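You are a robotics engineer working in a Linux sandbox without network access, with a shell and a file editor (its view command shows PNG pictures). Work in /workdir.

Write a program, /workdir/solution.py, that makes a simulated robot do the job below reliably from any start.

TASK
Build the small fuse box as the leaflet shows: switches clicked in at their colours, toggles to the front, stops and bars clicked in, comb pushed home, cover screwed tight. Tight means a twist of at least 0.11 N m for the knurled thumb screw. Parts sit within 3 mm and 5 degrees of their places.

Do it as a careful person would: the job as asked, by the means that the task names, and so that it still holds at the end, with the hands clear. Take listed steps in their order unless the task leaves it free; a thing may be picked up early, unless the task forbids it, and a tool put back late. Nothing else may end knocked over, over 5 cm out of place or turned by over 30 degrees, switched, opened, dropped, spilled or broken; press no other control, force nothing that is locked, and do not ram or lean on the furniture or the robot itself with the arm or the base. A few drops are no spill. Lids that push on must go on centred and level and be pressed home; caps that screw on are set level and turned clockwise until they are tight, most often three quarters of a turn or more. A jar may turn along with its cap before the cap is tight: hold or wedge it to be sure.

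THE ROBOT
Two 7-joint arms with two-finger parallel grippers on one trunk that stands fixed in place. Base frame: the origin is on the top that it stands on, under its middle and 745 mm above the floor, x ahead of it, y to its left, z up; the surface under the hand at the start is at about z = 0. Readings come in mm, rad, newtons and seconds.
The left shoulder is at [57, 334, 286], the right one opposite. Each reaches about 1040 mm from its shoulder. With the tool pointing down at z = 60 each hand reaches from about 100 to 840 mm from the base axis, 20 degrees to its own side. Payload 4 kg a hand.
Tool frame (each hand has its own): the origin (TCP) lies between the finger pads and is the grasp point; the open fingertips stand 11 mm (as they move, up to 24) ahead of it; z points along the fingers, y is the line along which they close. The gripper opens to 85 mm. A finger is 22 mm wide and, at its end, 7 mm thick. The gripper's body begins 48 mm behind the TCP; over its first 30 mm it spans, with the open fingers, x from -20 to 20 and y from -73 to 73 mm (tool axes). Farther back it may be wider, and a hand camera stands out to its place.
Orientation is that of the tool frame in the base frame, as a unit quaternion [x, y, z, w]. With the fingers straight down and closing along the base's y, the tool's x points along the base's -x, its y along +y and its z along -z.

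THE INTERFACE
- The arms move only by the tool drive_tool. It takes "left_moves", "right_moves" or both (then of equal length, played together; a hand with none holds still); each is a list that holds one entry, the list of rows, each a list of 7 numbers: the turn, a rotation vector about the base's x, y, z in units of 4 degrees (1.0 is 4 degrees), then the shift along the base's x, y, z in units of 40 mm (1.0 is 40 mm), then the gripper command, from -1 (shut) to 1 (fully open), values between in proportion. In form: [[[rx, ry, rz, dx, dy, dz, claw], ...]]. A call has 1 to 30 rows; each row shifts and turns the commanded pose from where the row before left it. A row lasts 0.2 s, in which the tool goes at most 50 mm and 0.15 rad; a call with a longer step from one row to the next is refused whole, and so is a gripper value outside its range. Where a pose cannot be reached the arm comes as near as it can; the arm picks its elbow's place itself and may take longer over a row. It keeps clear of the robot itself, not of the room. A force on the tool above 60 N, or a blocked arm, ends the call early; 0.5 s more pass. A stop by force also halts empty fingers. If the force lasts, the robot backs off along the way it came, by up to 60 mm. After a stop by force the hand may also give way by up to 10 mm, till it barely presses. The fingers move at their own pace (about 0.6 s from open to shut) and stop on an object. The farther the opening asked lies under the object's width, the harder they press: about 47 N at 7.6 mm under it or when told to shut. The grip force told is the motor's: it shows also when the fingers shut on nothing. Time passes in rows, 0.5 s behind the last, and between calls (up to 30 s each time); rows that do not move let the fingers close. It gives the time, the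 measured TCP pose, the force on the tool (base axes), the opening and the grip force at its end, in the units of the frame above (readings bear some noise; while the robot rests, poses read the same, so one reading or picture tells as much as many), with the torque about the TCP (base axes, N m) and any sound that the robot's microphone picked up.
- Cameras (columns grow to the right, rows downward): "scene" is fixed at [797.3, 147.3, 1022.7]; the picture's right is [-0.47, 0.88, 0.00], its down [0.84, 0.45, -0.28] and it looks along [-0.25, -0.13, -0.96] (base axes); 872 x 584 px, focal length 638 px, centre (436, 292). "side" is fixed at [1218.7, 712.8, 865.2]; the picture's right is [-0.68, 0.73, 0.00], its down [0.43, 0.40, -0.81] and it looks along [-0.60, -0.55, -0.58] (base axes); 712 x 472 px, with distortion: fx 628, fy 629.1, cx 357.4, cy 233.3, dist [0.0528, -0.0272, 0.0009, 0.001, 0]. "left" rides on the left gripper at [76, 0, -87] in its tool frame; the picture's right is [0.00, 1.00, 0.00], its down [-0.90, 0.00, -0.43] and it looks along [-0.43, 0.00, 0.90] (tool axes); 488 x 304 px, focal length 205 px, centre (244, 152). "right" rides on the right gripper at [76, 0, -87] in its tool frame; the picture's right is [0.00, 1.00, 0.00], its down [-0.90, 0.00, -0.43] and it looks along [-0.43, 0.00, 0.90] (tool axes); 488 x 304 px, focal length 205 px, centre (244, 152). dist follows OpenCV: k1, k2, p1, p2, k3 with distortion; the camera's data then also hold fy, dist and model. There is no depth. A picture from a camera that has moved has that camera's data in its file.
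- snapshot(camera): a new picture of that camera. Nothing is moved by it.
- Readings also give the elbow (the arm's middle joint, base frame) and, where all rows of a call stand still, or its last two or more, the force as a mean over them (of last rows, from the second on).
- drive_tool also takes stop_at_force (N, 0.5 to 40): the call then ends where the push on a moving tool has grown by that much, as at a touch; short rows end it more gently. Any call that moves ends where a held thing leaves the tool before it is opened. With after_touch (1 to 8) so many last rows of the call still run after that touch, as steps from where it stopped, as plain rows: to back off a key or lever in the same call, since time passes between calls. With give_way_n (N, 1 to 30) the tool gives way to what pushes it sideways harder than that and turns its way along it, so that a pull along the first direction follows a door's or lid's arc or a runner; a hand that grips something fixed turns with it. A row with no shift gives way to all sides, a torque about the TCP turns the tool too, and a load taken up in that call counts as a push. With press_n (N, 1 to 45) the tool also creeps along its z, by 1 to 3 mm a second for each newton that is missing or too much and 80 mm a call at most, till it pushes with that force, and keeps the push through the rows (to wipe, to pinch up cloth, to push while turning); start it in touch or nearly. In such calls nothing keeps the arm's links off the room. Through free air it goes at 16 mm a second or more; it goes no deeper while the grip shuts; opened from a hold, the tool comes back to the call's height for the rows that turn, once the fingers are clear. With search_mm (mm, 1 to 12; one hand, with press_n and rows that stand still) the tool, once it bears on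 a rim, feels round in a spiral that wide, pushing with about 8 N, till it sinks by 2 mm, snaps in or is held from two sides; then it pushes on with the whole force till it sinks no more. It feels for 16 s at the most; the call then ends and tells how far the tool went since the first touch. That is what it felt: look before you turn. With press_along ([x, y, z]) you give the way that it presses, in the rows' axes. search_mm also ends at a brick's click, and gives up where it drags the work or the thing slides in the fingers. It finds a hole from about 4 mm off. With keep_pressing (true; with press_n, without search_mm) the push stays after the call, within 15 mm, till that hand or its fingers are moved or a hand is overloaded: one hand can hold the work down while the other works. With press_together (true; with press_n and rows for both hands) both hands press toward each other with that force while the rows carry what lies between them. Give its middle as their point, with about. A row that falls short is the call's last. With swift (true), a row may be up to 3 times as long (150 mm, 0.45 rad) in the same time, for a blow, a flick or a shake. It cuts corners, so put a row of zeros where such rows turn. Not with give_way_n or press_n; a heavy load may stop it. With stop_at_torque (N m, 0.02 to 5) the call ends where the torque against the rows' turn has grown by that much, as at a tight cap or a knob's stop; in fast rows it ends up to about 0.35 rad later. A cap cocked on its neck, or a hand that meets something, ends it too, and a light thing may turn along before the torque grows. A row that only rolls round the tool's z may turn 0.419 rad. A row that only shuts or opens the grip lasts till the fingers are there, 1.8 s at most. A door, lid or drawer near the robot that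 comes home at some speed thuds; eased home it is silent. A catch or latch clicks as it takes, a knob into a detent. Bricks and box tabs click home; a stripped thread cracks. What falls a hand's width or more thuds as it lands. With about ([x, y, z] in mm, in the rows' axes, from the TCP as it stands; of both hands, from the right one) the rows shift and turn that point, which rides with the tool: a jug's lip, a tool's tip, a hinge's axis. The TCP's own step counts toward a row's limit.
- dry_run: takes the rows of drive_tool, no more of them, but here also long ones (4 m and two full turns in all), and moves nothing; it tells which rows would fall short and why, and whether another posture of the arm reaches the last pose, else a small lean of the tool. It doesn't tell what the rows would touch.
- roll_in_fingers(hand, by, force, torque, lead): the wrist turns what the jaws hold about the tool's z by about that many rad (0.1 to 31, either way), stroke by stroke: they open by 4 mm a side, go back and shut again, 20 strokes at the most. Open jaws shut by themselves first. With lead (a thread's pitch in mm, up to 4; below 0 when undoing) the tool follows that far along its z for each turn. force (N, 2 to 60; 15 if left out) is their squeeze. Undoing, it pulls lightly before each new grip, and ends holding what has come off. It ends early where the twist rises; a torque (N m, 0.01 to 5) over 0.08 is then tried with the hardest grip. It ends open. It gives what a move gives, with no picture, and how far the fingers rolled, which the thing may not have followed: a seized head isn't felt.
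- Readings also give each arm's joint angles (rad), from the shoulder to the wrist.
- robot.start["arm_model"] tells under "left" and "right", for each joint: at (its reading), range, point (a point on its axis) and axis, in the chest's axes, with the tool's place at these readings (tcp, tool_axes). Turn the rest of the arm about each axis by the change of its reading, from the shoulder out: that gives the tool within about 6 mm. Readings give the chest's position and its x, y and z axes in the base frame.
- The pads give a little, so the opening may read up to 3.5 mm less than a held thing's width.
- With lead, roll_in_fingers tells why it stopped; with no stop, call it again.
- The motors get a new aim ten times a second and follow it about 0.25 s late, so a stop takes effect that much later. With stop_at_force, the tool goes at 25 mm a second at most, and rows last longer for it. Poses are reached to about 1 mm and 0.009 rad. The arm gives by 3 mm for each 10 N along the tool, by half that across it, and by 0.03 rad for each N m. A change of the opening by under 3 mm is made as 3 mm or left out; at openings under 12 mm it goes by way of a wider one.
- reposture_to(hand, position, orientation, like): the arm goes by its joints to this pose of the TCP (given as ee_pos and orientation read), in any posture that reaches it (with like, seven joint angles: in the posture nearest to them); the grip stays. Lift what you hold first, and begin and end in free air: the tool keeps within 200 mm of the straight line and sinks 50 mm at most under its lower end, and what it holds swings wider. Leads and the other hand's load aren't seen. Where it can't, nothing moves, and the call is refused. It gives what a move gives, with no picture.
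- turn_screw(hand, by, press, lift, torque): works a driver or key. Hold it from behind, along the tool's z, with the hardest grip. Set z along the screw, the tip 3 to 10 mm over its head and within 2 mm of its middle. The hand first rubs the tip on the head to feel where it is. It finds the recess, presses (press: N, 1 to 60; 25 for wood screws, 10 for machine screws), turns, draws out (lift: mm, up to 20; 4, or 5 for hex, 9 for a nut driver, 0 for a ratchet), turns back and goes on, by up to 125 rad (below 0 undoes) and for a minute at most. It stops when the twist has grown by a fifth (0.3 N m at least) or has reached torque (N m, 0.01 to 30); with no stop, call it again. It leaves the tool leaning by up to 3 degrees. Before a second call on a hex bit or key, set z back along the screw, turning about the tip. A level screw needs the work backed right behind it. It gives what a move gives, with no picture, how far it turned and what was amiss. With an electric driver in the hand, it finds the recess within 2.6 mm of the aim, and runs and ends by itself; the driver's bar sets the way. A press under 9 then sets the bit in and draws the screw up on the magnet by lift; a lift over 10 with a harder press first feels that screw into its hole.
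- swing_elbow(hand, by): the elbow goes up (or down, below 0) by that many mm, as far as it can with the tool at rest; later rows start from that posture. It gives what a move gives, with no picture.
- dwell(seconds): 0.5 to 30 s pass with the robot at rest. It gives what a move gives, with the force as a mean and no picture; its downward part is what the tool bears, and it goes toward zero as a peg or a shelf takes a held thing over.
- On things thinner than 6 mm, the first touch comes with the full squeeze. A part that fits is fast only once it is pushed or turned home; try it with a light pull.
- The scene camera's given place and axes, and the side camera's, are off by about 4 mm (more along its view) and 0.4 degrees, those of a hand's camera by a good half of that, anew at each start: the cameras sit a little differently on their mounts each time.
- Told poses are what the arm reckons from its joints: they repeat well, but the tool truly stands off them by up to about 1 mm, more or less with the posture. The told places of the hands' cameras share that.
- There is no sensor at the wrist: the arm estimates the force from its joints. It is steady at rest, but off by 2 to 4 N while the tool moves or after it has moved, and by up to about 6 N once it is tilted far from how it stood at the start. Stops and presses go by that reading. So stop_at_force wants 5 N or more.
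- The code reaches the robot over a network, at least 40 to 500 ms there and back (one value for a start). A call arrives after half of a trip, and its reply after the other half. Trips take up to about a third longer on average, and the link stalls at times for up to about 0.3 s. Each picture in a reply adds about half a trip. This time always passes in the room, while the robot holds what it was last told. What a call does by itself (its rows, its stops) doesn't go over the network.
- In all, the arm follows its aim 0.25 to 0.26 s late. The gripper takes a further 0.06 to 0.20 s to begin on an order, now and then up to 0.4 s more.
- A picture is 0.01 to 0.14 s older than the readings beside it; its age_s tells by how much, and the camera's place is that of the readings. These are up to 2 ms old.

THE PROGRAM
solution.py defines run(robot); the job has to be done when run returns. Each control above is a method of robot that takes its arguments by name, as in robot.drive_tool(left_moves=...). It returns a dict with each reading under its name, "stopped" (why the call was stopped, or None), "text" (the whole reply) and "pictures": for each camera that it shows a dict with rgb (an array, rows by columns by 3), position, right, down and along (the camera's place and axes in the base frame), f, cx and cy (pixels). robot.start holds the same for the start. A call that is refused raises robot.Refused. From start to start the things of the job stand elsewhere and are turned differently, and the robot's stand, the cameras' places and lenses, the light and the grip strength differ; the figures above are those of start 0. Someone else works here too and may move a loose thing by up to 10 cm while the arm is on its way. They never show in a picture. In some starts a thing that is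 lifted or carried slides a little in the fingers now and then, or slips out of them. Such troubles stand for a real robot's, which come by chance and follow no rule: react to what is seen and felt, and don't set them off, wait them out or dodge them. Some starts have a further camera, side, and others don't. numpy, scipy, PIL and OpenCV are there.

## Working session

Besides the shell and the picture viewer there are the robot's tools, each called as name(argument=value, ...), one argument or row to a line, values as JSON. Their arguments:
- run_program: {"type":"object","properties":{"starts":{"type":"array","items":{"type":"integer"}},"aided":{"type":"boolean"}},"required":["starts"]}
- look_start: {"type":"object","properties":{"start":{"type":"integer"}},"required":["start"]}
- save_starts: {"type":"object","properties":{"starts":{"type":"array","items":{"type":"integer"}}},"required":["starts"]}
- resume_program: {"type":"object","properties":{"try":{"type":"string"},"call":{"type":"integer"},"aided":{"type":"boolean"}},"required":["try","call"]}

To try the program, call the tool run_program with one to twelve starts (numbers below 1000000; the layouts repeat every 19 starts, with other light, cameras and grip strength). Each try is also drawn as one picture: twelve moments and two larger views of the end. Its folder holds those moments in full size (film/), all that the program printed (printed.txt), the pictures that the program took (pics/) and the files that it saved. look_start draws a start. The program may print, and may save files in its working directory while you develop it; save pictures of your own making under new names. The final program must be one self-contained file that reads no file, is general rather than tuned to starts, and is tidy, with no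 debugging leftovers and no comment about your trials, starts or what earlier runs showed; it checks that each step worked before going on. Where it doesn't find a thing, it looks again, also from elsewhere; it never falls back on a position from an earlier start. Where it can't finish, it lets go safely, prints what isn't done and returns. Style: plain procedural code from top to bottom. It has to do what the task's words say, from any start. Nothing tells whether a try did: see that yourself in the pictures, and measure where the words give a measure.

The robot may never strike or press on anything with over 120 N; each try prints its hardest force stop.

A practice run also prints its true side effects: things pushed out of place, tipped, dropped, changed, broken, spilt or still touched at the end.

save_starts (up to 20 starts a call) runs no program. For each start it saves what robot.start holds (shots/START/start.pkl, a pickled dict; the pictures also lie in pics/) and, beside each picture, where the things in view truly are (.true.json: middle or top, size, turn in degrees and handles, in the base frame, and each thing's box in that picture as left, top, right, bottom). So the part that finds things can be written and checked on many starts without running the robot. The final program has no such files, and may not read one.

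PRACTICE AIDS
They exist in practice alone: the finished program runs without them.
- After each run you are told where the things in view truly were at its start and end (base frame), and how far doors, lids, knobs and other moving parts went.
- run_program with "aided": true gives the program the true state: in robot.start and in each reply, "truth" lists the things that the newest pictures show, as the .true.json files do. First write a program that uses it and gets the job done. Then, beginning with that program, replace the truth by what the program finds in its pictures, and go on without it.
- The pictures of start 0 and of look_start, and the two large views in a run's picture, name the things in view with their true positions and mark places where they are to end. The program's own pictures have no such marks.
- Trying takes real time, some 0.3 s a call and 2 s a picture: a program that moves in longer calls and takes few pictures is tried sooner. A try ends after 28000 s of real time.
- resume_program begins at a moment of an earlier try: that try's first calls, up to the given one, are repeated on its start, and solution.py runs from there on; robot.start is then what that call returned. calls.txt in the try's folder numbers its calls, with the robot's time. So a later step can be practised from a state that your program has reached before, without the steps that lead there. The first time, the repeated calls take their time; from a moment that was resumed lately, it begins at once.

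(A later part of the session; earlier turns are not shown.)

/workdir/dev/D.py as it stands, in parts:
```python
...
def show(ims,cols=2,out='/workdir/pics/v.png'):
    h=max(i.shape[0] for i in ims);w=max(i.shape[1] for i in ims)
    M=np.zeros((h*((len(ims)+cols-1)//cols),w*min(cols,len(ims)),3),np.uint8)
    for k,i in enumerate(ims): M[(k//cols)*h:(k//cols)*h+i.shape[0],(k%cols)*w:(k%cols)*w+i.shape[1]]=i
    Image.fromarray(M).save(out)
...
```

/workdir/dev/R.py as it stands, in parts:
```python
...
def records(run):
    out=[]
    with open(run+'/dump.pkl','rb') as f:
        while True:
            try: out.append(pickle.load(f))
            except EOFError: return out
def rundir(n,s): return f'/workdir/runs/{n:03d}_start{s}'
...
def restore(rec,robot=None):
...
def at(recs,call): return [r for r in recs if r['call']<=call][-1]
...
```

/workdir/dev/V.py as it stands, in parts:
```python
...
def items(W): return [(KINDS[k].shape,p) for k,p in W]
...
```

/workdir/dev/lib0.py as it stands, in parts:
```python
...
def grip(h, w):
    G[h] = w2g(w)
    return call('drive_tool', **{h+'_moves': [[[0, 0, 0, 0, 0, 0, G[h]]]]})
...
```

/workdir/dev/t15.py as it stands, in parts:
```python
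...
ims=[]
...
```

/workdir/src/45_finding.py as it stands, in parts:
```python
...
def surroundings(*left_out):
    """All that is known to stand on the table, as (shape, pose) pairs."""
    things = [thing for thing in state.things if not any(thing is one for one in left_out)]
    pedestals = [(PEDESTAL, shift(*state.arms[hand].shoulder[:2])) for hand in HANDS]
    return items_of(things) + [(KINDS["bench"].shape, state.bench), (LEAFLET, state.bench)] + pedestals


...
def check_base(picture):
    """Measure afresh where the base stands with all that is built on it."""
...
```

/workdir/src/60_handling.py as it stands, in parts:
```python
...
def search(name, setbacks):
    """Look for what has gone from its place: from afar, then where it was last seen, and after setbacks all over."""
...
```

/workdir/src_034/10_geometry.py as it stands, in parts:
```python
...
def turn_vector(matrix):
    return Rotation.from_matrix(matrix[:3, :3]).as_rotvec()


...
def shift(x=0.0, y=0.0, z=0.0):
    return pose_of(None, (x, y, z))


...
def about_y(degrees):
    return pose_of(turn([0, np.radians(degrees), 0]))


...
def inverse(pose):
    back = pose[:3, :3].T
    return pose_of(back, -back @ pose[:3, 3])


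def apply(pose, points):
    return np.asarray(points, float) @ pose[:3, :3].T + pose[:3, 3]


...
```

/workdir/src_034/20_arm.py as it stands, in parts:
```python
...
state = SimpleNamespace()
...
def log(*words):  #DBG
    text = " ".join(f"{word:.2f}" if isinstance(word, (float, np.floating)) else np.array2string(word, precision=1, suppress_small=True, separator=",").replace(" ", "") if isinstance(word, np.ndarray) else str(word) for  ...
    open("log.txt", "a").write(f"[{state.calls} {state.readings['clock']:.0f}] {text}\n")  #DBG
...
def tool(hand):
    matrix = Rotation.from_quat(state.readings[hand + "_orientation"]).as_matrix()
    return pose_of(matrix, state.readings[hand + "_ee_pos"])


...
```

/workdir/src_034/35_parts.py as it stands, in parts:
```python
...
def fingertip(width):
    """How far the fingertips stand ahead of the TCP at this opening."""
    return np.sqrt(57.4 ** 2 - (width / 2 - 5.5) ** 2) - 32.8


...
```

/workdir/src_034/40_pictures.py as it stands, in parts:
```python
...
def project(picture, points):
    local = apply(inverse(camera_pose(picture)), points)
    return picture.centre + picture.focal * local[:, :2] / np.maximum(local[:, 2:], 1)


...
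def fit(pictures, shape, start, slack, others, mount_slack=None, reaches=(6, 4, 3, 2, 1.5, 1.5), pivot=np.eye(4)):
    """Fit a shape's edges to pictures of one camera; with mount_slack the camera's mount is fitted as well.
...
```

run_program(
  starts=[38,42,44,47,51,54,56,41],
)

```text
start 38: the program ran to its end; ended at 1942 s after 1037 calls; force stops 0; side effects: none; picture: runs/034_start38/film.png
truly, at the start (base frame, mm): fuse box base middle [453.0, -91.0, 46.0], turned 179.0 degrees; busbar comb middle [554.0, -395.0, 16.0], turned 90.0 degrees; fuse box cover middle [407.0, -350.0, 43.0], turned 90.0 degrees; main switch middle [467.0, 175.0, 46.0], turned 90.0 degrees; earth trip middle [467.0, 243.0, 46.0], turned 90.0 degrees; orange breaker middle [350.0, 115.0, 46.0], turned 90.0 degrees; yellow breaker middle [350.0, 165.0, 46.0], turned 90.0 degrees; yellow breaker middle [467.0, 115.0, 46.0], turned 90.0 degrees; orange breaker middle [350.0, 265.0, 46.0], turned 90.0 degrees; purple breaker middle [350.0, 215.0, 46.0], turned 90.0 degrees; purple breaker middle [350.0, 315.0, 46.0], turned 90.0 degrees; rail end stop middle [446.0, 315.0, 26.0], turned 180.0 degrees; rail end stop middle [488.0, 315.0, 26.0], turned 180.0 degrees; neutral bar middle [555.0, 155.0, 20.0], turned 90.0 degrees; earth bar middle [555.0, 270.0, 20.0], turned 90.0 degrees; knurled thumb screw middle [560.0, -285.0, 23.0], turned 90.0 degrees
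truly, at the end (base frame, mm): fuse box base middle [455.0, -90.0, 46.0], turned 179.0 degrees; busbar comb middle [428.0, -51.0, 56.0], turned 178.0 degrees; fuse box cover middle [456.0, -90.0, 67.0], turned 179.0 degrees; main switch middle [527.0, -97.0, 72.0], turned 178.0 degrees; earth trip middle [491.0, -96.0, 72.0], turned 179.0 degrees; orange breaker middle [464.0, -95.0, 72.0], turned 179.0 degrees; yellow breaker middle [446.0, -95.0, 72.0], turned 178.0 degrees; yellow breaker middle [428.0, -95.0, 72.0], turned 179.0 degrees; orange breaker middle [410.0, -94.0, 72.0], turned 179.0 degrees; purple breaker middle [392.0, -94.0, 72.0], turned 179.0 degrees; purple breaker middle [374.0, -93.0, 72.0], turned 178.0 degrees; rail end stop middle [361.0, -93.0, 52.0], turned 178.0 degrees; rail end stop middle [550.0, -98.0, 52.0], turned 179.0 degrees; neutral bar middle [503.0, -168.0, 44.0], turned 178.0 degrees; earth bar middle [403.0, -165.0, 44.0], turned 178.0 degrees; knurled thumb screw middle [568.0, -98.0, 85.0], turned 112.0 degrees
The fuse box is built.

start 42: the program ran to its end; ended at 2464 s after 1753 calls; force stops 0; side effects: none; picture: runs/034_start42/film.png
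truly, at the start (base frame, mm): fuse box base middle [506.0, -99.0, 46.0], turned -98.0 degrees; busbar comb middle [554.0, -445.0, 16.0], turned 90.0 degrees; fuse box cover middle [407.0, -400.0, 43.0], turned 90.0 degrees; main switch middle [467.0, 125.0, 46.0], turned 90.0 degrees; earth trip middle [555.0, 309.0, 27.0], turned 77.0 degrees; orange breaker middle [350.0, 65.0, 46.0], turned 90.0 degrees; yellow breaker middle [350.0, 115.0, 46.0], turned 90.0 degrees; yellow breaker middle [467.0, 65.0, 46.0], turned 90.0 degrees; orange breaker middle [350.0, 215.0, 46.0], turned 90.0 degrees; purple breaker middle [350.0, 165.0, 46.0], turned 90.0 degrees; purple breaker middle [350.0, 265.0, 46.0], turned 90.0 degrees; rail end stop middle [446.0, 265.0, 26.0], turned 180.0 degrees; rail end stop middle [488.0, 265.0, 26.0], turned 180.0 degrees; neutral bar middle [555.0, 105.0, 20.0], turned 90.0 degrees; earth bar middle [555.0, 220.0, 20.0], turned 90.0 degrees; knurled thumb screw middle [526.0, -338.0, 20.0], turned 92.0 degrees
truly, at the end (base frame, mm): fuse box base middle [504.0, -101.0, 46.0], turned -98.0 degrees; busbar comb middle [463.0, -122.0, 56.0], turned -98.0 degrees; fuse box cover middle [503.0, -101.0, 67.0], turned -98.0 degrees; main switch middle [519.0, -30.0, 72.0], turned -98.0 degrees; earth trip middle [514.0, -66.0, 72.0], turned -98.0 degrees; orange breaker middle [510.0, -93.0, 72.0], turned -98.0 degrees; yellow breaker middle [505.0, -128.0, 72.0], turned -97.0 degrees; yellow breaker middle [508.0, -110.0, 72.0], turned -97.0 degrees; orange breaker middle [503.0, -146.0, 72.0], turned -98.0 degrees; purple breaker middle [500.0, -164.0, 72.0], turned -98.0 degrees; purple breaker middle [498.0, -182.0, 72.0],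 turned -98.0 degrees; rail end stop middle [522.0, -8.0, 52.0], turned -98.0 degrees; rail end stop middle [496.0, -195.0, 52.0], turned -98.0 degrees; neutral bar middle [586.0, -61.0, 44.0], turned 82.0 degrees; earth bar middle [573.0, -160.0, 44.0], turned 83.0 degrees; knurled thumb screw middle [494.0, -213.0, 85.0], turned 22.0 degrees
The fuse box is built.

start 44: the program ran to its end; ended at 1926 s after 1079 calls; force stops 0; side effects: none; picture: runs/034_start44/film.png
truly, at the start (base frame, mm): fuse box base middle [469.0, 20.0, 46.0], turned 130.0 degrees; busbar comb middle [325.0, -318.0, 16.0], turned 45.0 degrees; fuse box cover middle [252.0, -182.0, 43.0], turned 45.0 degrees; main switch middle [666.0, 147.0, 46.0], turned 45.0 degrees; earth trip middle [714.0, 195.0, 46.0], turned 45.0 degrees; orange breaker middle [541.0, 187.0, 46.0], turned 45.0 degrees; yellow breaker middle [576.0, 223.0, 46.0], turned 45.0 degrees; yellow breaker middle [624.0, 105.0, 46.0], turned 45.0 degrees; orange breaker middle [647.0, 294.0, 46.0], turned 45.0 degrees; purple breaker middle [612.0, 258.0, 46.0], turned 45.0 degrees; purple breaker middle [682.0, 329.0, 46.0], turned 45.0 degrees; rail end stop middle [750.0, 261.0, 26.0], turned 135.0 degrees; rail end stop middle [780.0, 231.0, 26.0], turned 135.0 degrees; neutral bar middle [719.0, 52.0, 16.0], turned 85.0 degrees; earth bar middle [795.0, 152.0, 20.0], turned 45.0 degrees; knurled thumb screw middle [417.0, -259.0, 22.0], turned -107.0 degrees
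truly, at the end (base frame, mm): fuse box base middle [470.0, 19.0, 46.0], turned 130.0 degrees; busbar comb middle [482.0, 64.0, 56.0], turned 130.0 degrees; fuse box cover middle [470.0, 20.0, 67.0], turned 130.0 degrees; main switch middle [512.0, -39.0, 72.0], turned 130.0 degrees; earth trip middle [489.0, -12.0, 72.0], turned 130.0 degrees; orange breaker middle [437.0, 50.0, 72.0], turned 130.0 degrees; yellow breaker middle [460.0, 23.0, 72.0], turned 130.0 degrees; yellow breaker middle [449.0, 37.0, 72.0], turned 130.0 degrees; orange breaker middle [472.0, 9.0, 72.0], turned 130.0 degrees; purple breaker middle [425.0, 64.0, 72.0], turned 130.0 degrees; purple breaker middle [414.0, 78.0, 72.0], turned 130.0 degrees; rail end stop middle [527.0, -56.0, 52.0], turned -50.0 degrees; rail end stop middle [405.0, 88.0, 52.0], turned 130.0 degrees; neutral bar middle [444.0, -68.0, 44.0], turned -50.0 degrees; earth bar middle [379.0, 8.0, 44.0], turned -50.0 degrees; knurled thumb screw middle [393.0, 102.0, 85.0], turned -138.0 degrees
The fuse box is built.

start 47: the program ran to its end; ended at 1528 s after 1030 calls; force stops 0; side effects: none; picture: runs/034_start47/film.png
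truly, at the start (base frame, mm): fuse box base middle [508.0, -10.0, 46.0], turned 46.0 degrees; busbar comb middle [325.0, -318.0, 16.0], turned 45.0 degrees; fuse box cover middle [252.0, -182.0, 43.0], turned 45.0 degrees; main switch middle [666.0, 147.0, 46.0], turned 45.0 degrees; earth trip middle [714.0, 195.0, 46.0], turned 45.0 degrees; orange breaker middle [541.0, 187.0, 46.0], turned 45.0 degrees; yellow breaker middle [576.0, 223.0, 46.0], turned 45.0 degrees; yellow breaker middle [624.0, 105.0, 46.0], turned 45.0 degrees; orange breaker middle [647.0, 294.0, 46.0], turned 45.0 degrees; purple breaker middle [612.0, 258.0, 46.0], turned 45.0 degrees; purple breaker middle [682.0, 329.0, 46.0], turned 45.0 degrees; rail end stop middle [750.0, 261.0, 26.0], turned 135.0 degrees; rail end stop middle [780.0, 231.0, 26.0], turned 135.0 degrees; neutral bar middle [714.0, 71.0, 20.0], turned 45.0 degrees; earth bar middle [795.0, 152.0, 20.0], turned 45.0 degrees; knurled thumb screw middle [407.0, -244.0, 23.0], turned 45.0 degrees
truly, at the end (base frame, mm): fuse box base middle [503.0, -10.0, 46.0], turned 45.0 degrees; busbar comb middle [548.0, -18.0, 56.0], turned 45.0 degrees; fuse box cover middle [504.0, -10.0, 67.0], turned 45.0 degrees; main switch middle [449.0, -57.0, 72.0], turned 45.0 degrees; earth trip middle [474.0, -32.0, 72.0], turned 45.0 degrees; orange breaker middle [531.0, 26.0, 72.0], turned 46.0 degrees; yellow breaker middle [506.0, 0.0, 72.0], turned 45.0 degrees; yellow breaker middle [518.0, 13.0, 72.0], turned 45.0 degrees; orange breaker middle [493.0, -12.0, 72.0], turned 45.0 degrees; purple breaker middle [556.0, 52.0, 72.0], turned 46.0 degrees; purple breaker middle [544.0, 39.0, 72.0], turned 45.0 degrees; rail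 end stop middle [433.0, -73.0, 52.0], turned -134.0 degrees; rail end stop middle [566.0, 61.0, 52.0], turned 45.0 degrees; neutral bar middle [414.0, 8.0, 44.0], turned 45.0 degrees; earth bar middle [484.0, 79.0, 44.0], turned 45.0 degrees; knurled thumb screw middle [579.0, 74.0, 85.0], turned -68.0 degrees
The fuse box is built.

start 51: the program ran to its end; ended at 1919 s after 1177 calls; force stops 0; side effects: none; picture: runs/034_start51/film.png
truly, at the start (base frame, mm): fuse box base middle [461.0, -99.0, 46.0], turned -1.0 degrees; busbar comb middle [554.0, -395.0, 16.0], turned 90.0 degrees; fuse box cover middle [407.0, -350.0, 43.0], turned 90.0 degrees; main switch middle [467.0, 175.0, 46.0], turned 90.0 degrees; earth trip middle [467.0, 243.0, 46.0], turned 90.0 degrees; orange breaker middle [350.0, 115.0, 46.0], turned 90.0 degrees; yellow breaker middle [350.0, 165.0, 46.0], turned 90.0 degrees; yellow breaker middle [467.0, 115.0, 46.0], turned 90.0 degrees; orange breaker middle [350.0, 265.0, 46.0], turned 90.0 degrees; purple breaker middle [350.0, 215.0, 46.0], turned 90.0 degrees; purple breaker middle [350.0, 315.0, 46.0], turned 90.0 degrees; rail end stop middle [446.0, 315.0, 26.0], turned 180.0 degrees; rail end stop middle [488.0, 315.0, 26.0], turned 180.0 degrees; neutral bar middle [555.0, 155.0, 20.0], turned 90.0 degrees; earth bar middle [555.0, 270.0, 20.0], turned 90.0 degrees; knurled thumb screw middle [570.0, -265.0, 22.0], turned -93.0 degrees
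truly, at the end (base frame, mm): fuse box base middle [461.0, -100.0, 46.0], turned 0.0 degrees; busbar comb middle [487.0, -138.0, 56.0], turned 0.0 degrees; fuse box cover middle [460.0, -100.0, 67.0], turned 0.0 degrees; main switch middle [389.0, -94.0, 72.0], turned 0.0 degrees; earth trip middle [425.0, -95.0, 72.0], turned -1.0 degrees; orange breaker middle [452.0, -95.0, 72.0], turned -1.0 degrees; yellow breaker middle [470.0, -95.0, 72.0], turned 0.0 degrees; yellow breaker middle [488.0, -95.0, 72.0], turned -1.0 degrees; orange breaker middle [506.0, -95.0, 72.0], turned -1.0 degrees; purple breaker middle [524.0, -95.0, 72.0], turned 0.0 degrees; purple breaker middle [542.0, -96.0, 72.0], turned -1.0 degrees; rail end stop middle [555.0, -96.0, 52.0], turned 180.0 degrees; rail end stop middle [366.0, -94.0, 52.0], turned -1.0 degrees; neutral bar middle [411.0, -24.0, 44.0], turned 180.0 degrees; earth bar middle [511.0, -24.0, 44.0], turned 179.0 degrees; knurled thumb screw middle [574.0, -96.0, 85.0], turned -68.0 degrees
The fuse box is built.

start 54: the program ran to its end; ended at 1940 s after 1021 calls; force stops 0; side effects: none; picture: runs/034_start54/film.png
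truly, at the start (base frame, mm): fuse box base middle [461.0, 27.0, 46.0], turned 14.0 degrees; busbar comb middle [570.0, -275.0, 16.0], turned 55.0 degrees; fuse box cover middle [407.0, -250.0, 43.0], turned 90.0 degrees; main switch middle [467.0, 275.0, 46.0], turned 90.0 degrees; earth trip middle [467.0, 343.0, 46.0], turned 90.0 degrees; orange breaker middle [350.0, 215.0, 46.0], turned 90.0 degrees; yellow breaker middle [350.0, 265.0, 46.0], turned 90.0 degrees; yellow breaker middle [467.0, 215.0, 46.0], turned 90.0 degrees; orange breaker middle [350.0, 365.0, 46.0], turned 90.0 degrees; purple breaker middle [350.0, 315.0, 46.0], turned 90.0 degrees; purple breaker middle [350.0, 415.0, 46.0], turned 90.0 degrees; rail end stop middle [446.0, 415.0, 26.0], turned 180.0 degrees; rail end stop middle [488.0, 415.0, 26.0], turned 180.0 degrees; neutral bar middle [568.0, 246.0, 16.0], turned 55.0 degrees; earth bar middle [555.0, 370.0, 20.0], turned 90.0 degrees; knurled thumb screw middle [560.0, -185.0, 23.0], turned 90.0 degrees
truly, at the end (base frame, mm): fuse box base middle [462.0, 25.0, 46.0], turned 14.0 degrees; busbar comb middle [498.0, -6.0, 56.0], turned 14.0 degrees; fuse box cover middle [462.0, 24.0, 67.0], turned 14.0 degrees; main switch middle [391.0, 13.0, 72.0], turned 14.0 degrees; earth trip middle [426.0, 21.0, 72.0], turned 14.0 degrees; orange breaker middle [452.0, 27.0, 72.0], turned 14.0 degrees; yellow breaker middle [487.0, 36.0, 72.0], turned 14.0 degrees; yellow breaker middle [470.0, 32.0, 72.0], turned 14.0 degrees; orange breaker middle [505.0, 40.0, 72.0], turned 14.0 degrees; purple breaker middle [540.0, 48.0, 72.0], turned 14.0 degrees; purple breaker middle [522.0, 44.0, 72.0], turned 14.0 degrees; rail end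 stop middle [553.0, 52.0, 52.0], turned 13.0 degrees; rail end stop middle [369.0, 7.0, 52.0], turned 13.0 degrees; neutral bar middle [396.0, 87.0, 44.0], turned 13.0 degrees; earth bar middle [493.0, 110.0, 44.0], turned 13.0 degrees; knurled thumb screw middle [571.0, 56.0, 85.0], turned -53.0 degrees
The fuse box is built.

start 56: the program ran to its end; ended at 1616 s after 1041 calls; force stops 0; side effects: none; picture: runs/034_start56/film.png
truly, at the start (base frame, mm): fuse box base middle [483.0, -2.0, 46.0], turned 45.0 degrees; busbar comb middle [325.0, -318.0, 16.0], turned 45.0 degrees; fuse box cover middle [251.0, -202.0, 43.0], turned -135.0 degrees; main switch middle [666.0, 147.0, 46.0], turned 45.0 degrees; earth trip middle [714.0, 195.0, 46.0], turned 45.0 degrees; orange breaker middle [541.0, 187.0, 46.0], turned 45.0 degrees; yellow breaker middle [576.0, 223.0, 46.0], turned 45.0 degrees; yellow breaker middle [624.0, 105.0, 46.0], turned 45.0 degrees; orange breaker middle [647.0, 293.0, 46.0], turned 45.0 degrees; purple breaker middle [612.0, 258.0, 46.0], turned 45.0 degrees; purple breaker middle [682.0, 329.0, 46.0], turned 45.0 degrees; rail end stop middle [750.0, 261.0, 26.0], turned 135.0 degrees; rail end stop middle [780.0, 231.0, 26.0], turned 135.0 degrees; neutral bar middle [714.0, 71.0, 20.0], turned 45.0 degrees; earth bar middle [795.0, 152.0, 20.0], turned 45.0 degrees; knurled thumb screw middle [407.0, -244.0, 23.0], turned 45.0 degrees
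truly, at the end (base frame, mm): fuse box base middle [484.0, -3.0, 46.0], turned 45.0 degrees; busbar comb middle [529.0, -12.0, 56.0], turned 45.0 degrees; fuse box cover middle [485.0, -3.0, 67.0], turned 45.0 degrees; main switch middle [429.0, -50.0, 72.0], turned 45.0 degrees; earth trip middle [455.0, -25.0, 72.0], turned 45.0 degrees; orange breaker middle [474.0, -6.0, 72.0], turned 45.0 degrees; yellow breaker middle [500.0, 19.0, 72.0], turned 45.0 degrees; yellow breaker middle [487.0, 7.0, 72.0], turned 45.0 degrees; orange breaker middle [512.0, 32.0, 72.0], turned 45.0 degrees; purple breaker middle [525.0, 45.0, 72.0], turned 45.0 degrees; purple breaker middle [538.0, 58.0, 72.0], turned 45.0 degrees; rail end stop middle [413.0, -66.0, 52.0], turned -135.0 degrees; rail end stop middle [548.0, 67.0, 52.0], turned 45.0 degrees; neutral bar middle [395.0, 15.0, 44.0], turned 45.0 degrees; earth bar middle [466.0, 86.0, 44.0], turned 45.0 degrees; knurled thumb screw middle [400.0, -79.0, 85.0], turned 108.0 degrees
The fuse box is built.

start 41: the program ran to its end; ended at 2042 s after 1143 calls; force stops 0; side effects: none; picture: runs/034_start41/film.png
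truly, at the start (base frame, mm): fuse box base middle [503.0, -21.0, 46.0], turned 133.0 degrees; busbar comb middle [325.0, -318.0, 16.0], turned 45.0 degrees; fuse box cover middle [252.0, -182.0, 43.0], turned 45.0 degrees; main switch middle [666.0, 147.0, 46.0], turned 45.0 degrees; earth trip middle [714.0, 195.0, 46.0], turned 45.0 degrees; orange breaker middle [541.0, 187.0, 46.0], turned 45.0 degrees; yellow breaker middle [576.0, 223.0, 46.0], turned 45.0 degrees; yellow breaker middle [624.0, 105.0, 46.0], turned 45.0 degrees; orange breaker middle [647.0, 293.0, 46.0], turned 45.0 degrees; purple breaker middle [612.0, 258.0, 46.0], turned 45.0 degrees; purple breaker middle [682.0, 329.0, 46.0], turned 45.0 degrees; rail end stop middle [750.0, 261.0, 26.0], turned 135.0 degrees; rail end stop middle [780.0, 231.0, 26.0], turned 135.0 degrees; neutral bar middle [714.0, 71.0, 20.0], turned 45.0 degrees; earth bar middle [814.0, 146.0, 16.0], turned 78.0 degrees; knurled thumb screw middle [407.0, -244.0, 23.0], turned 45.0 degrees
truly, at the end (base frame, mm): fuse box base middle [505.0, -35.0, 46.0], turned 136.0 degrees; busbar comb middle [522.0, 18.0, 59.0], turned 136.0 degrees; fuse box cover middle [506.0, -35.0, 67.0], turned 136.0 degrees; main switch middle [553.0, -88.0, 72.0], turned 136.0 degrees; earth trip middle [528.0, -63.0, 72.0], turned 136.0 degrees; orange breaker middle [508.0, -45.0, 72.0], turned 136.0 degrees; yellow breaker middle [495.0, -32.0, 72.0], turned 136.0 degrees; yellow breaker middle [482.0, -19.0, 72.0], turned 136.0 degrees; orange breaker middle [469.0, -7.0, 72.0], turned 136.0 degrees; purple breaker middle [456.0, 6.0, 72.0], turned 136.0 degrees; purple breaker middle [444.0, 18.0, 72.0], turned 136.0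 degrees; rail end stop middle [570.0, -104.0, 52.0], turned -44.0 degrees; rail end stop middle [434.0, 28.0, 52.0], turned 136.0 degrees; neutral bar middle [488.0, -124.0, 44.0], turned 136.0 degrees; earth bar middle [416.0, -54.0, 44.0], turned -44.0 degrees; knurled thumb screw middle [421.0, 40.0, 85.0], turned 46.0 degrees
The fuse box is built.
```

```bash
cd /workdir; cp -r src src_034; ls runs/034_start41 runs/034_start41/film | head -40; grep -n "===== comb" -A45 runs/034_start41/log.txt | grep -v "rests" | cut -c1-150 | head -70
```

```text
runs/034_start41:
calls.txt
dump.pkl
film
film.png
log.txt
pics
printed.txt
solution.py

runs/034_start41/film:
00_0s.png
01_79s.png
02_132s.png
03_212s.png
04_343s.png
05_541s.png
06_738s.png
07_1016s.png
08_1265s.png
09_1556s.png
10_1819s.png
11_2042s.png
243:[581 1101] ===== comb cpu 79.61 MB 185
244-[581 1101] plan left cost 2.34 grip 11.80 True tool [329.,-324.5,157.1] -134.84 lean 0.08
246-[584 1108]   spot left comb [326.,-318.9,15.9] 44.76 up 1.00 share 0.87 like 0.28
247-[584 1108] plan left cost 1.69 grip 11.80 True tool [329.9,-322.8,157.1] -135.24 lean 0.08
248-[590 1119]   near [0.3,0.3,-0.1] 0.08 share 0.81 wide 27.80
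249-[593 1123]   gripped 11.80 F [0.4,-0.2,-1.5] err [-0.6,-0.3,-0.3]
250-[595 1127]   hold [0.,-0.6,0.2] [0.,-0.,0.1] share 0.76 [76,73,66,61,51,53,54] w 11.80
251-[600 1135]   hold [0.2,0.6,3.1] [-0.,0.,-0.] share 0.82 [67,82,80,67,66,56,53] w 11.80
252-[600 1135]   base [-0.1,0.4,-0.] [0.2,0.,-0.1] share 0.82
253-[605 1145]   base [0.5,-0.,-0.1] [-0.1,-0.1,-0.2] share 0.73
254-[605 1145]   lined up [-0.2,0.1,0.1] 0.22
255-[612 1156]   base [-0.3,0.,0.2] [0.1,0.1,0.2] share 0.84
256-[618 1173] COMB READY
257-[622 1179]   comb [2.3,2.9,-0.1] [5.3,4.8,-1.5] []
258-[626 1185]   base [-0.7,6.2,0.] [-0.1,-0.1,0.9] share 0.79
259-[626 1185]   sits [-0.2,-0.8,-0.] 1.18 share 0.53
260-[626 1185] ===== cover cpu 84.01 MB 185
261-[626 1185] plan left cost 0.51 grip 59.50 True tool [277.8,-208.5,195.3] 135.08 lean 0.24
262-[631 1193]   spot left cover [253.8,-182.6,43.1] 44.98 up 1.00 share 0.95 like 0.52
263-[631 1193] plan left cost 0.01 grip 59.50 True tool [279.3,-208.,195.4] 134.98 lean 0.09
264-[636 1202]   near [0.7,1.,-0.] 0.51 share 0.14 wide 75.50
265-[658 1250] inspect [253.8,-182.6,43.1] ['cover'] 3
266-[658 1250]   tumbled cover [278.,-165.7,42.7] z row [0.,-0.,10.] share 0.96 like 0.54 over -2.03
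267-[658 1250]   tumbled cover [278.,-165.8,42.8] z row [-0.,-0.,10.] share 0.49 like 0.48 over -1.88
268-[658 1250]   tumbled cover [273.6,-167.7,48.8] z row [-2.6,0.,-9.6] share 0.23 like 0.38 over -9.12
269-[658 1250]   tumbled cover [286.6,-165.1,2.] z row [5.9,4.3,-6.8] share 0.13 like 0.47 over -130.79
270-[658 1250]   tumbled cover [278.8,-163.6,46.3] z row [1.9,0.1,-9.8] share 0.23 like 0.35 over -3.87
271-[658 1250]   tumbled cover [282.7,-168.7,3.9] z row [-5.1,-4.5,-7.3] share 0.12 like 0.48 over -121.89
272-[658 1250] plan left cost 1.63 grip 59.50 True tool [303.4,-191.2,195.2] 134.96 lean 0.08
273-[667 1276]   askew [279.3,-166.6,43.2] share 0.95
274-[667 1276] plan left cost 0.76 grip 59.50 True tool [304.7,-192.1,195.4] 134.84 lean 0.09
275-[671 1284]   near [-0.1,-0.1,-0.1] 0.05 share 0.81 wide 75.50
276-[674 1290]   gripped 59.90 F [0.3,0.4,1.5] err [-0.2,0.2,0.6]
277-[676 1293]   hold [0.3,0.8,0.5] [-0.1,0.4,0.1] share 0.73 [72,64,20,25,21,10,9] w 59.90
278-[681 1302]   hold [0.1,0.3,0.1] [0.,0.3,0.] share 0.63 [62,61,20,30,23,12,5] w 59.90
279-[681 1302]   base [-0.2,-0.1,-0.3] [-0.,0.,-0.] share 0.82
280-[686 1311]   base [0.3,-0.2,-0.1] [-0.,-0.,0.1] share 0.77
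281-[686 1311]   lined up [-0.1,0.3,-0.1] 0.10
282-[690 1317]   feel 0.00 0.00 [-1.,0.7,15.5] [1.6,0.2,-1.9]
283-[691 1319]   felt in [-0.1,-0.2,-0.2] [-0.2,0.3,-1.3]
284-[694 1323]   base [-0.1,-0.1,-0.1] [0.,0.,-0.] share 0.78
285-[694 1323]   sits [-1.4,0.8,-0.] 0.18 share 0.95
286-[694 1323] ===== screw cpu 92.99 MB 185
287-[694 1323] plan right cost 1.30 grip 22 True tool [445.7,-206.8,161.3] -90.00 lean 0.08
```

```bash
cd /workdir/dev && cat t15.py; cat > t24.py <<'E'
from R import *
import sys
run,s=int(sys.argv[1]),int(sys.argv[2]);recs=records(rundir(run,s));ims=[]
for c in map(int,sys.argv[4:]):
    p=restore(at(recs,c));u,v=project(p,apply(state.base.pose,eval(sys.argv[3]))[None])[0].astype(int)
    S=2.5;im=cv2.resize(p.raw,None,fx=S,fy=S,interpolation=cv2.INTER_CUBIC);u,v=int(u*S),int(v*S)
    ims.append(np.pad(im,((400,400),(400,400),(0,0)))[v+400-170:v+400+170,u+400-300:u+400+300])
show(ims,2)
E
python t24.py 34 41 "(27,-50,44)" 605 612 619 626
```

```text
from R import *
import sys
ims=[]
for run,s,c,P in eval(sys.argv[1]):
    p=restore(at(records(rundir(run,s)),c))
    u,v=project(p,np.array([P]))[0].astype(int)
    S=5 if p.camera!='scene' else 6;im=cv2.resize(p.raw,None,fx=S,fy=S,interpolation=cv2.INTER_CUBIC)
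    k=np.pad(im,((200,200),(200,200),(0,0)))[v*S+200-150:v*S+200+150,u*S+200-150:u*S+200+150]
    ims.append((255*(k/255.)**0.7).astype(np.uint8))
show(ims,4)
```

View /workdir/pics/v.png

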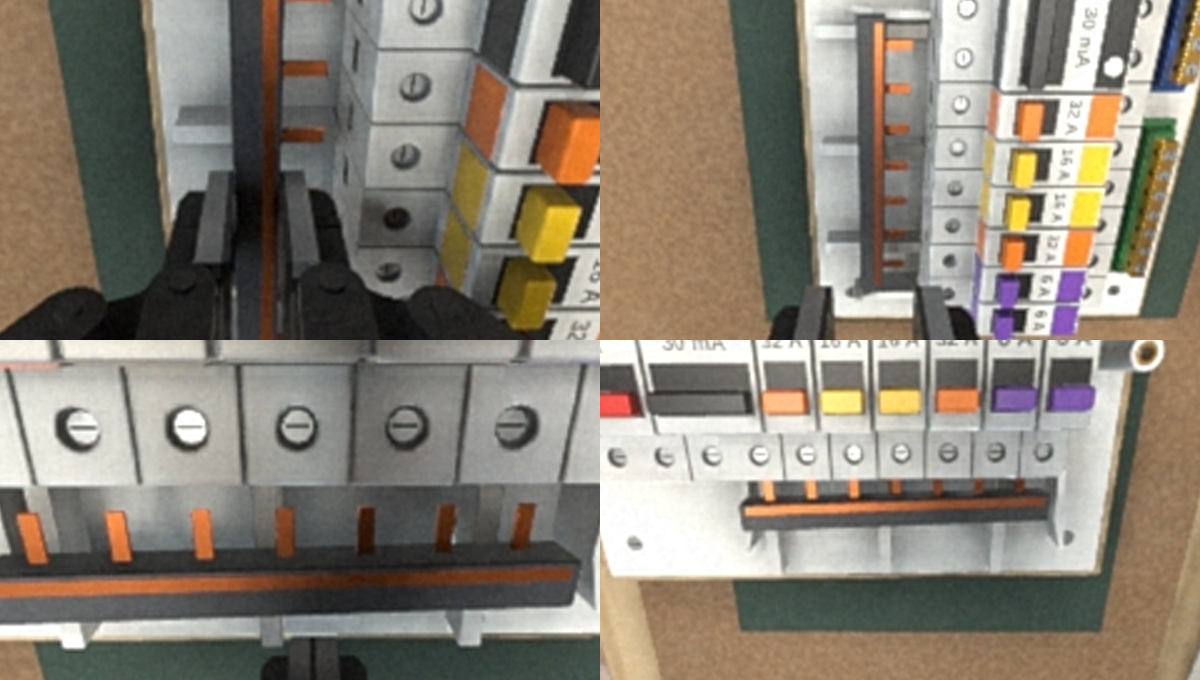

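```bash
cd /workdir/dev && cat > t25.py <<'E'
from R import *
import sys
L.log=lambda *a:None
for run,s,calls in eval(sys.argv[1]):
  recs=records(rundir(run,s))
  for c in calls:
    p=restore(at(recs,c));t=state.held
    if t:
        here=tool(t.hand);pads=shift(z=fingertip(t.grip.width)-8);res=[]
        for x in (-6,-3,0,3,6):
          for z in (0,3,6):
            g=here@shift(x,0,z)@t.taken
            pose,sh=fit([p],t.kind.shape,g,[3,.7,3,.25,2,.3],surroundings(),None,(3,2,1.5,1.5,1.5),inverse(g)@here@pads)
            ch=inverse(here@pads)@pose@inverse(t.taken)@pads;res.append((round(sh,2),ch[:3,3].round(1).tolist(),round(np.degrees(turn_vector(ch))[1],1)))
        print(s,c,'tool x in kit',(inverse(state.base.pose)@here)[:3,0].round(),*sorted(res)[::-1][:4])
    else:
        t=[t for t in state.things if t.name=='comb'][0];res=[];check_base(p)
        for x in (-4,0,4):
          for y in (0,-6,-12,-20):
            for tl in (-3,0,3):
              g=state.base.pose@shift(27+x,-38+y,37+abs(tl))@about_y(tl)
              pose,sh=fit([p],t.kind.shape,g,[3,3,1,1,2,2],surroundings(t),pivot=shift(*t.kind.middle))
              q=inverse(state.base.pose)@pose;res.append((round(sh,2),(q[:3,3]-[27,-38,37]).round(1).tolist(),np.degrees(turn_vector(q)).round(1).tolist()))
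        print(s,c,'lying',*sorted(res)[::-1][:3])
E
python t25.py "[(34,41,[595,600,605,612,619,626])]" | sed 's/np.float64//g'; grep -h -A12 "===== comb" ../runs/034_*/log.txt | grep "hold" | cut -c1-100;  grep -h -A3 "COMB READY" ../runs/034_*/log.txt | grep -v "READY\|--" | cut -c1-100
```

```text
41 595 tool x in kit [-0.  1.  0.] ((0.86), [-0.8, -0.7, 1.9], (-1.6)) ((0.86), [-0.9, -0.7, 1.9], (-1.6)) ((0.84), [-0.7, -0.7, 1.3], (-1.3)) ((0.81), [-1.1, -0.7, 3.6], (-0.2))
41 600 tool x in kit [-1.  0.  0.] ((0.84), [1.3, 0.6, 1.2], (0.0)) ((0.84), [0.8, 0.6, 2.2], (0.0)) ((0.83), [0.8, 0.6, 2.3], (0.1)) ((0.82), [1.5, 0.6, 0.6], (0.1))
41 605 tool x in kit [-1.  0. -0.] ((0.84), [0.3, 0.1, 1.9], (-1.5)) ((0.84), [0.3, 0.1, 1.8], (-1.4)) ((0.83), [0.5, 0.1, 1.3], (-1.1)) ((0.82), [0.1, 0.1, 2.6], (-0.9))
41 612 lying ((0.91), [-4.2, -20.9, 3.2], [-0.1, 3.3, -0.3]) ((0.91), [-4.3, -20.9, 3.1], [-0.1, 3.3, -0.3]) ((0.9), [-4.2, -20.9, 3.1], [-0.1, 3.3, -0.3])
41 619 lying ((0.83), [-4.4, -21.4, 3.6], [0.2, 3.7, -0.2]) ((0.82), [-4.7, -21.4, 3.5], [0.1, 2.9, 0.0]) ((0.72), [-3.5, -22.9, 0.1], [0.9, 1.4, 0.9])
41 626 lying ((0.97), [-3.4, -11.1, 3.1], [0.2, 3.4, 0.4]) ((0.97), [-3.4, -11.1, 3.0], [0.2, 3.4, 0.4]) ((0.97), [-3.4, -11.1, 3.0], [0.2, 3.2, 0.4])
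[507 996]   hold [-0.1,-0.,-0.4] [0.,-0.1,-0.1] share 0.68 [68,57,53,55,49,48,48] w 12.10
[512 1004]   hold [-0.2,-0.8,-0.4] [0.,-0.,-0.2] share 0.63 [62,56,59,55,48,42,40] w 12.10
[595 1127]   hold [0.,-0.6,0.2] [0.,-0.,0.1] share 0.76 [76,73,66,61,51,53,54] w 11.80
[600 1135]   hold [0.2,0.6,3.1] [-0.,0.,-0.] share 0.82 [67,82,80,67,66,56,53] w 11.80
[601 1009]   hold [-0.,-0.1,0.4] [0.,-0.,0.1] share 0.70 [70,68,55,51,49,48,48] w 12.00
[606 1019]   hold [0.1,1.1,2.6] [-0.,0.,-0.] share 0.88 [80,87,75,63,61,54,50] w 12.00
[597 1143]   hold [0.,0.4,-0.] [0.,-0.,0.1] share 0.72 [72,64,57,58,59,54,58] w 11.90
[601 1150]   hold [-0.1,0.3,-0.4] [0.,-0.,0.1] share 0.75 [75,60,61,50,48,49,46] w 11.90
[554 857]   hold [-0.2,-0.9,-0.3] [-0.,-0.1,0.1] share 0.63 [62,58,58,58,62,59,61] w 12.00
[557 861]   hold [0.,-1.,0.1] [0.,-0.1,0.] share 0.80 [79,73,62,57,53,51,53] w 12.00
[682 1174]   hold [-0.,0.1,0.3] [-0.,0.,0.2] share 0.77 [76,72,57,55,51,50,47] w 12.00
[687 1184]   hold [-0.1,0.2,-0.] [-0.,-0.,0.1] share 0.73 [73,64,60,57,51,47,48] w 12.00
[555 1072]   hold [-0.,-0.2,0.] [-0.,-0.1,-0.1] share 0.76 [75,70,56,56,56,52,52] w 11.90
[560 1082]   hold [-0.,0.2,0.1] [-0.,0.,-0.] share 0.80 [79,79,56,55,52,48,44] w 11.90
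[546 878]   hold [0.1,-0.2,0.3] [0.,-0.1,0.1] share 0.77 [76,73,55,54,54,58,57] w 12.00
[549 883]   hold [0.1,0.3,0.3] [0.,-0.1,0.1] share 0.77 [77,73,67,58,54,49,48] w 12.00
[533 1049]   comb [0.2,-0.4,-0.2] [-0.3,2.,-0.5] []
[537 1056]   base [-0.6,0.3,0.1] [-0.2,-0.,0.] share 0.77
[537 1056]   sits [0.5,0.3,-0.] 0.36 share 1.00
[622 1179]   comb [2.3,2.9,-0.1] [5.3,4.8,-1.5] []
[626 1185]   base [-0.7,6.2,0.] [-0.1,-0.1,0.9] share 0.79
[626 1185]   sits [-0.2,-0.8,-0.] 1.18 share 0.53
[629 1056]   comb [-0.6,-0.2,-0.6] [-2.4,1.7,1.] []
[633 1062]   base [0.1,-0.1,0.5] [0.2,0.,-0.] share 0.77
[633 1062]   sits [-0.4,0.3,0.] 0.11 share 1.00
[622 1192]   comb [0.1,0.8,0.1] [3.,0.8,0.3] []
[626 1198]   base [0.4,-0.4,-0.3] [-0.1,0.,0.] share 0.88
[626 1198]   sits [0.1,0.9,0.1] 0.08 share 0.88
[580 900]   comb [-0.8,0.5,1.] [0.8,-1.9,0.8] []
[584 906]   base [-0.1,0.,-0.] [-0.1,0.,-0.1] share 0.84
[584 906]   sits [-0.7,0.8,0.] 0.15 share 0.93
[710 1226]   comb [-0.8,0.1,-0.6] [-1.6,-3.7,-0.2] []
[714 1231]   base [0.1,-0.1,-0.4] [-0.2,-0.,-0.] share 0.78
[714 1231]   sits [-0.5,0.4,0.] 0.10 share 0.98
[579 1126]   comb [0.2,0.1,-0.9] [0.2,-1.5,-0.3] []
[583 1132]   base [-0.1,-0.,0.2] [-0.1,-0.,-0.1] share 0.82
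[583 1132]   sits [0.5,-0.1,0.] 0.08 share 0.99
[569 920]   comb [0.3,-0.1,-0.3] [3.1,-2.4,-0.3] []
[573 926]   base [0.,-0.1,-0.2] [-0.,0.,-0.] share 0.84
[573 926]   sits [-0.4,0.7,0.] 0.16 share 0.81
```

```bash
cd /workdir && cat > dev/sum.py <<'E'
# one summary per try: events out of the ordinary
import sys,glob,re,collections
run=int(sys.argv[1]);sits=collections.defaultdict(list)
for d in sorted(glob.glob(f'/workdir/runs/{run:03d}_*')):
    name='';ev=[];picks=collections.Counter();order=[]
    for l in open(d+'/log.txt'):
        m=re.match(r'\[(\d+) (\d+)\] +(.*)',l)
        if not m: continue
        c,t=m[1],m[3]
        if t.startswith('====='): name=t[6:].split(' cpu')[0];order.append([name[:3],0,0,0,int(c)])
        elif t.startswith('sits'): sits[name.split()[-1]].append(float(t.split()[-1]))
        elif t.startswith('gripped'): order[-1][1]+=1
        elif t.startswith('feel '): order[-1][2]+=1
        elif t.startswith('stroke'): order[-1][3]+=1
        elif re.match(r'DROPPED|no plan|inspect|blocked|TIGHT|STRAIGHT|thread False|gone|\* .*(thud|crack|out of reach|stopped)',t): ev.append(f'{c}:{name[:3]}:'+(t[:14] if t[0]!='*' else re.search('thud|crack|out of reach|stopped',t)[0]).replace(' ','_'))
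        elif t.startswith('END'): ev.append(t)
    print(d.split('start')[-1],' '.join(f'{n}{"x%d"%p if p!=1 else ""}{"f%d"%f if f>1 else ""}{"s%d"%s if s else ""}' for n,p,f,s,c in order if p!=1 or f>1 or s),'|',' '.join(ev[:30]),f'(+{len(ev)-30})' if len(ev)>30 else '')
for k,v in sits.items(): print(k,len(v),sorted(v)[:10])
E
python dev/sum.py 34
```

```text
38 covx2 scrs37 scrx2s38 | 628:scr:stopped END 16 cpu 89.31 
41 endx2 grex3 scrs38 scrx2s38 | 658:cov:inspect_[253.8 963:scr:stopped END 16 cpu 110.54 
42 darx2 grex2 covx2 scrx2f64s37 scrf2s38 | 539:gre:inspect_[519.2 539:gre:no_plan_0 615:com:stopped 650:cov:stopped 650:cov:DROPPED_cover_ 724:scr:thread_False_[ 733:scr:thread_False_[ 741:scr:thread_False_[ 748:scr:thread_False_[ 755:scr:thread_False_[ 764:scr:thread_False_[ 772:scr:thread_False_[ 781:scr:thread_False_[ 790:scr:thread_False_[ 799:scr:thread_False_[ 808:scr:thread_False_[ 815:scr:thread_False_[ 823:scr:thread_False_[ 832:scr:thread_False_[ 841:scr:thread_False_[ 850:scr:thread_False_[ 859:scr:thread_False_[ 868:scr:thread_False_[ 877:scr:thread_False_[ 886:scr:thread_False_[ 895:scr:thread_False_[ 915:scr:thread_False_[ 924:scr:thread_False_[ 933:scr:thread_False_[ 942:scr:thread_False_[ (+41)
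44 endx2 blux3 grex2 scrs38 scrs38 | END 16 cpu 111.47 
47 endx2 grex2 scrs37 scrs37 | 652:scr:stopped END 16 cpu 92.10 
51 redx2 endx6 covx2 scrs37 scrs37 | 53:red:stopped 53:red:DROPPED_red_sw 399:end:stopped 399:end:DROPPED_end_st 448:end:stopped 448:end:DROPPED_end_st 807:scr:stopped END 16 cpu 130.16 
54 blux3 scrs37 scrs37 | 649:scr:stopped END 16 cpu 89.74 
56 endx2 grex2 covx2 scrs38 scrs37 | END 16 cpu 97.44 
switch 64 [0.64, 0.66, 0.66, 0.66, 0.68, 0.7, 0.72, 0.72, 0.72, 0.73]
stop 24 [0.0, 0.0, 0.0, 0.0, 0.0, 0.0, 0.0, 0.0, 0.67, 0.7]
bar 16 [0.79, 0.81, 0.88, 0.9, 0.92, 0.92, 0.92, 0.92, 0.92, 0.94]
comb 8 [0.53, 0.81, 0.88, 0.93, 0.98, 0.99, 1.0, 1.0]
cover 8 [0.79, 0.8, 0.84, 0.91, 0.91, 0.95, 0.96, 0.96]
screw 32 [0.67, 0.7, 0.71, 0.75, 0.75, 0.75, 0.76, 0.77, 0.78, 0.78]
```

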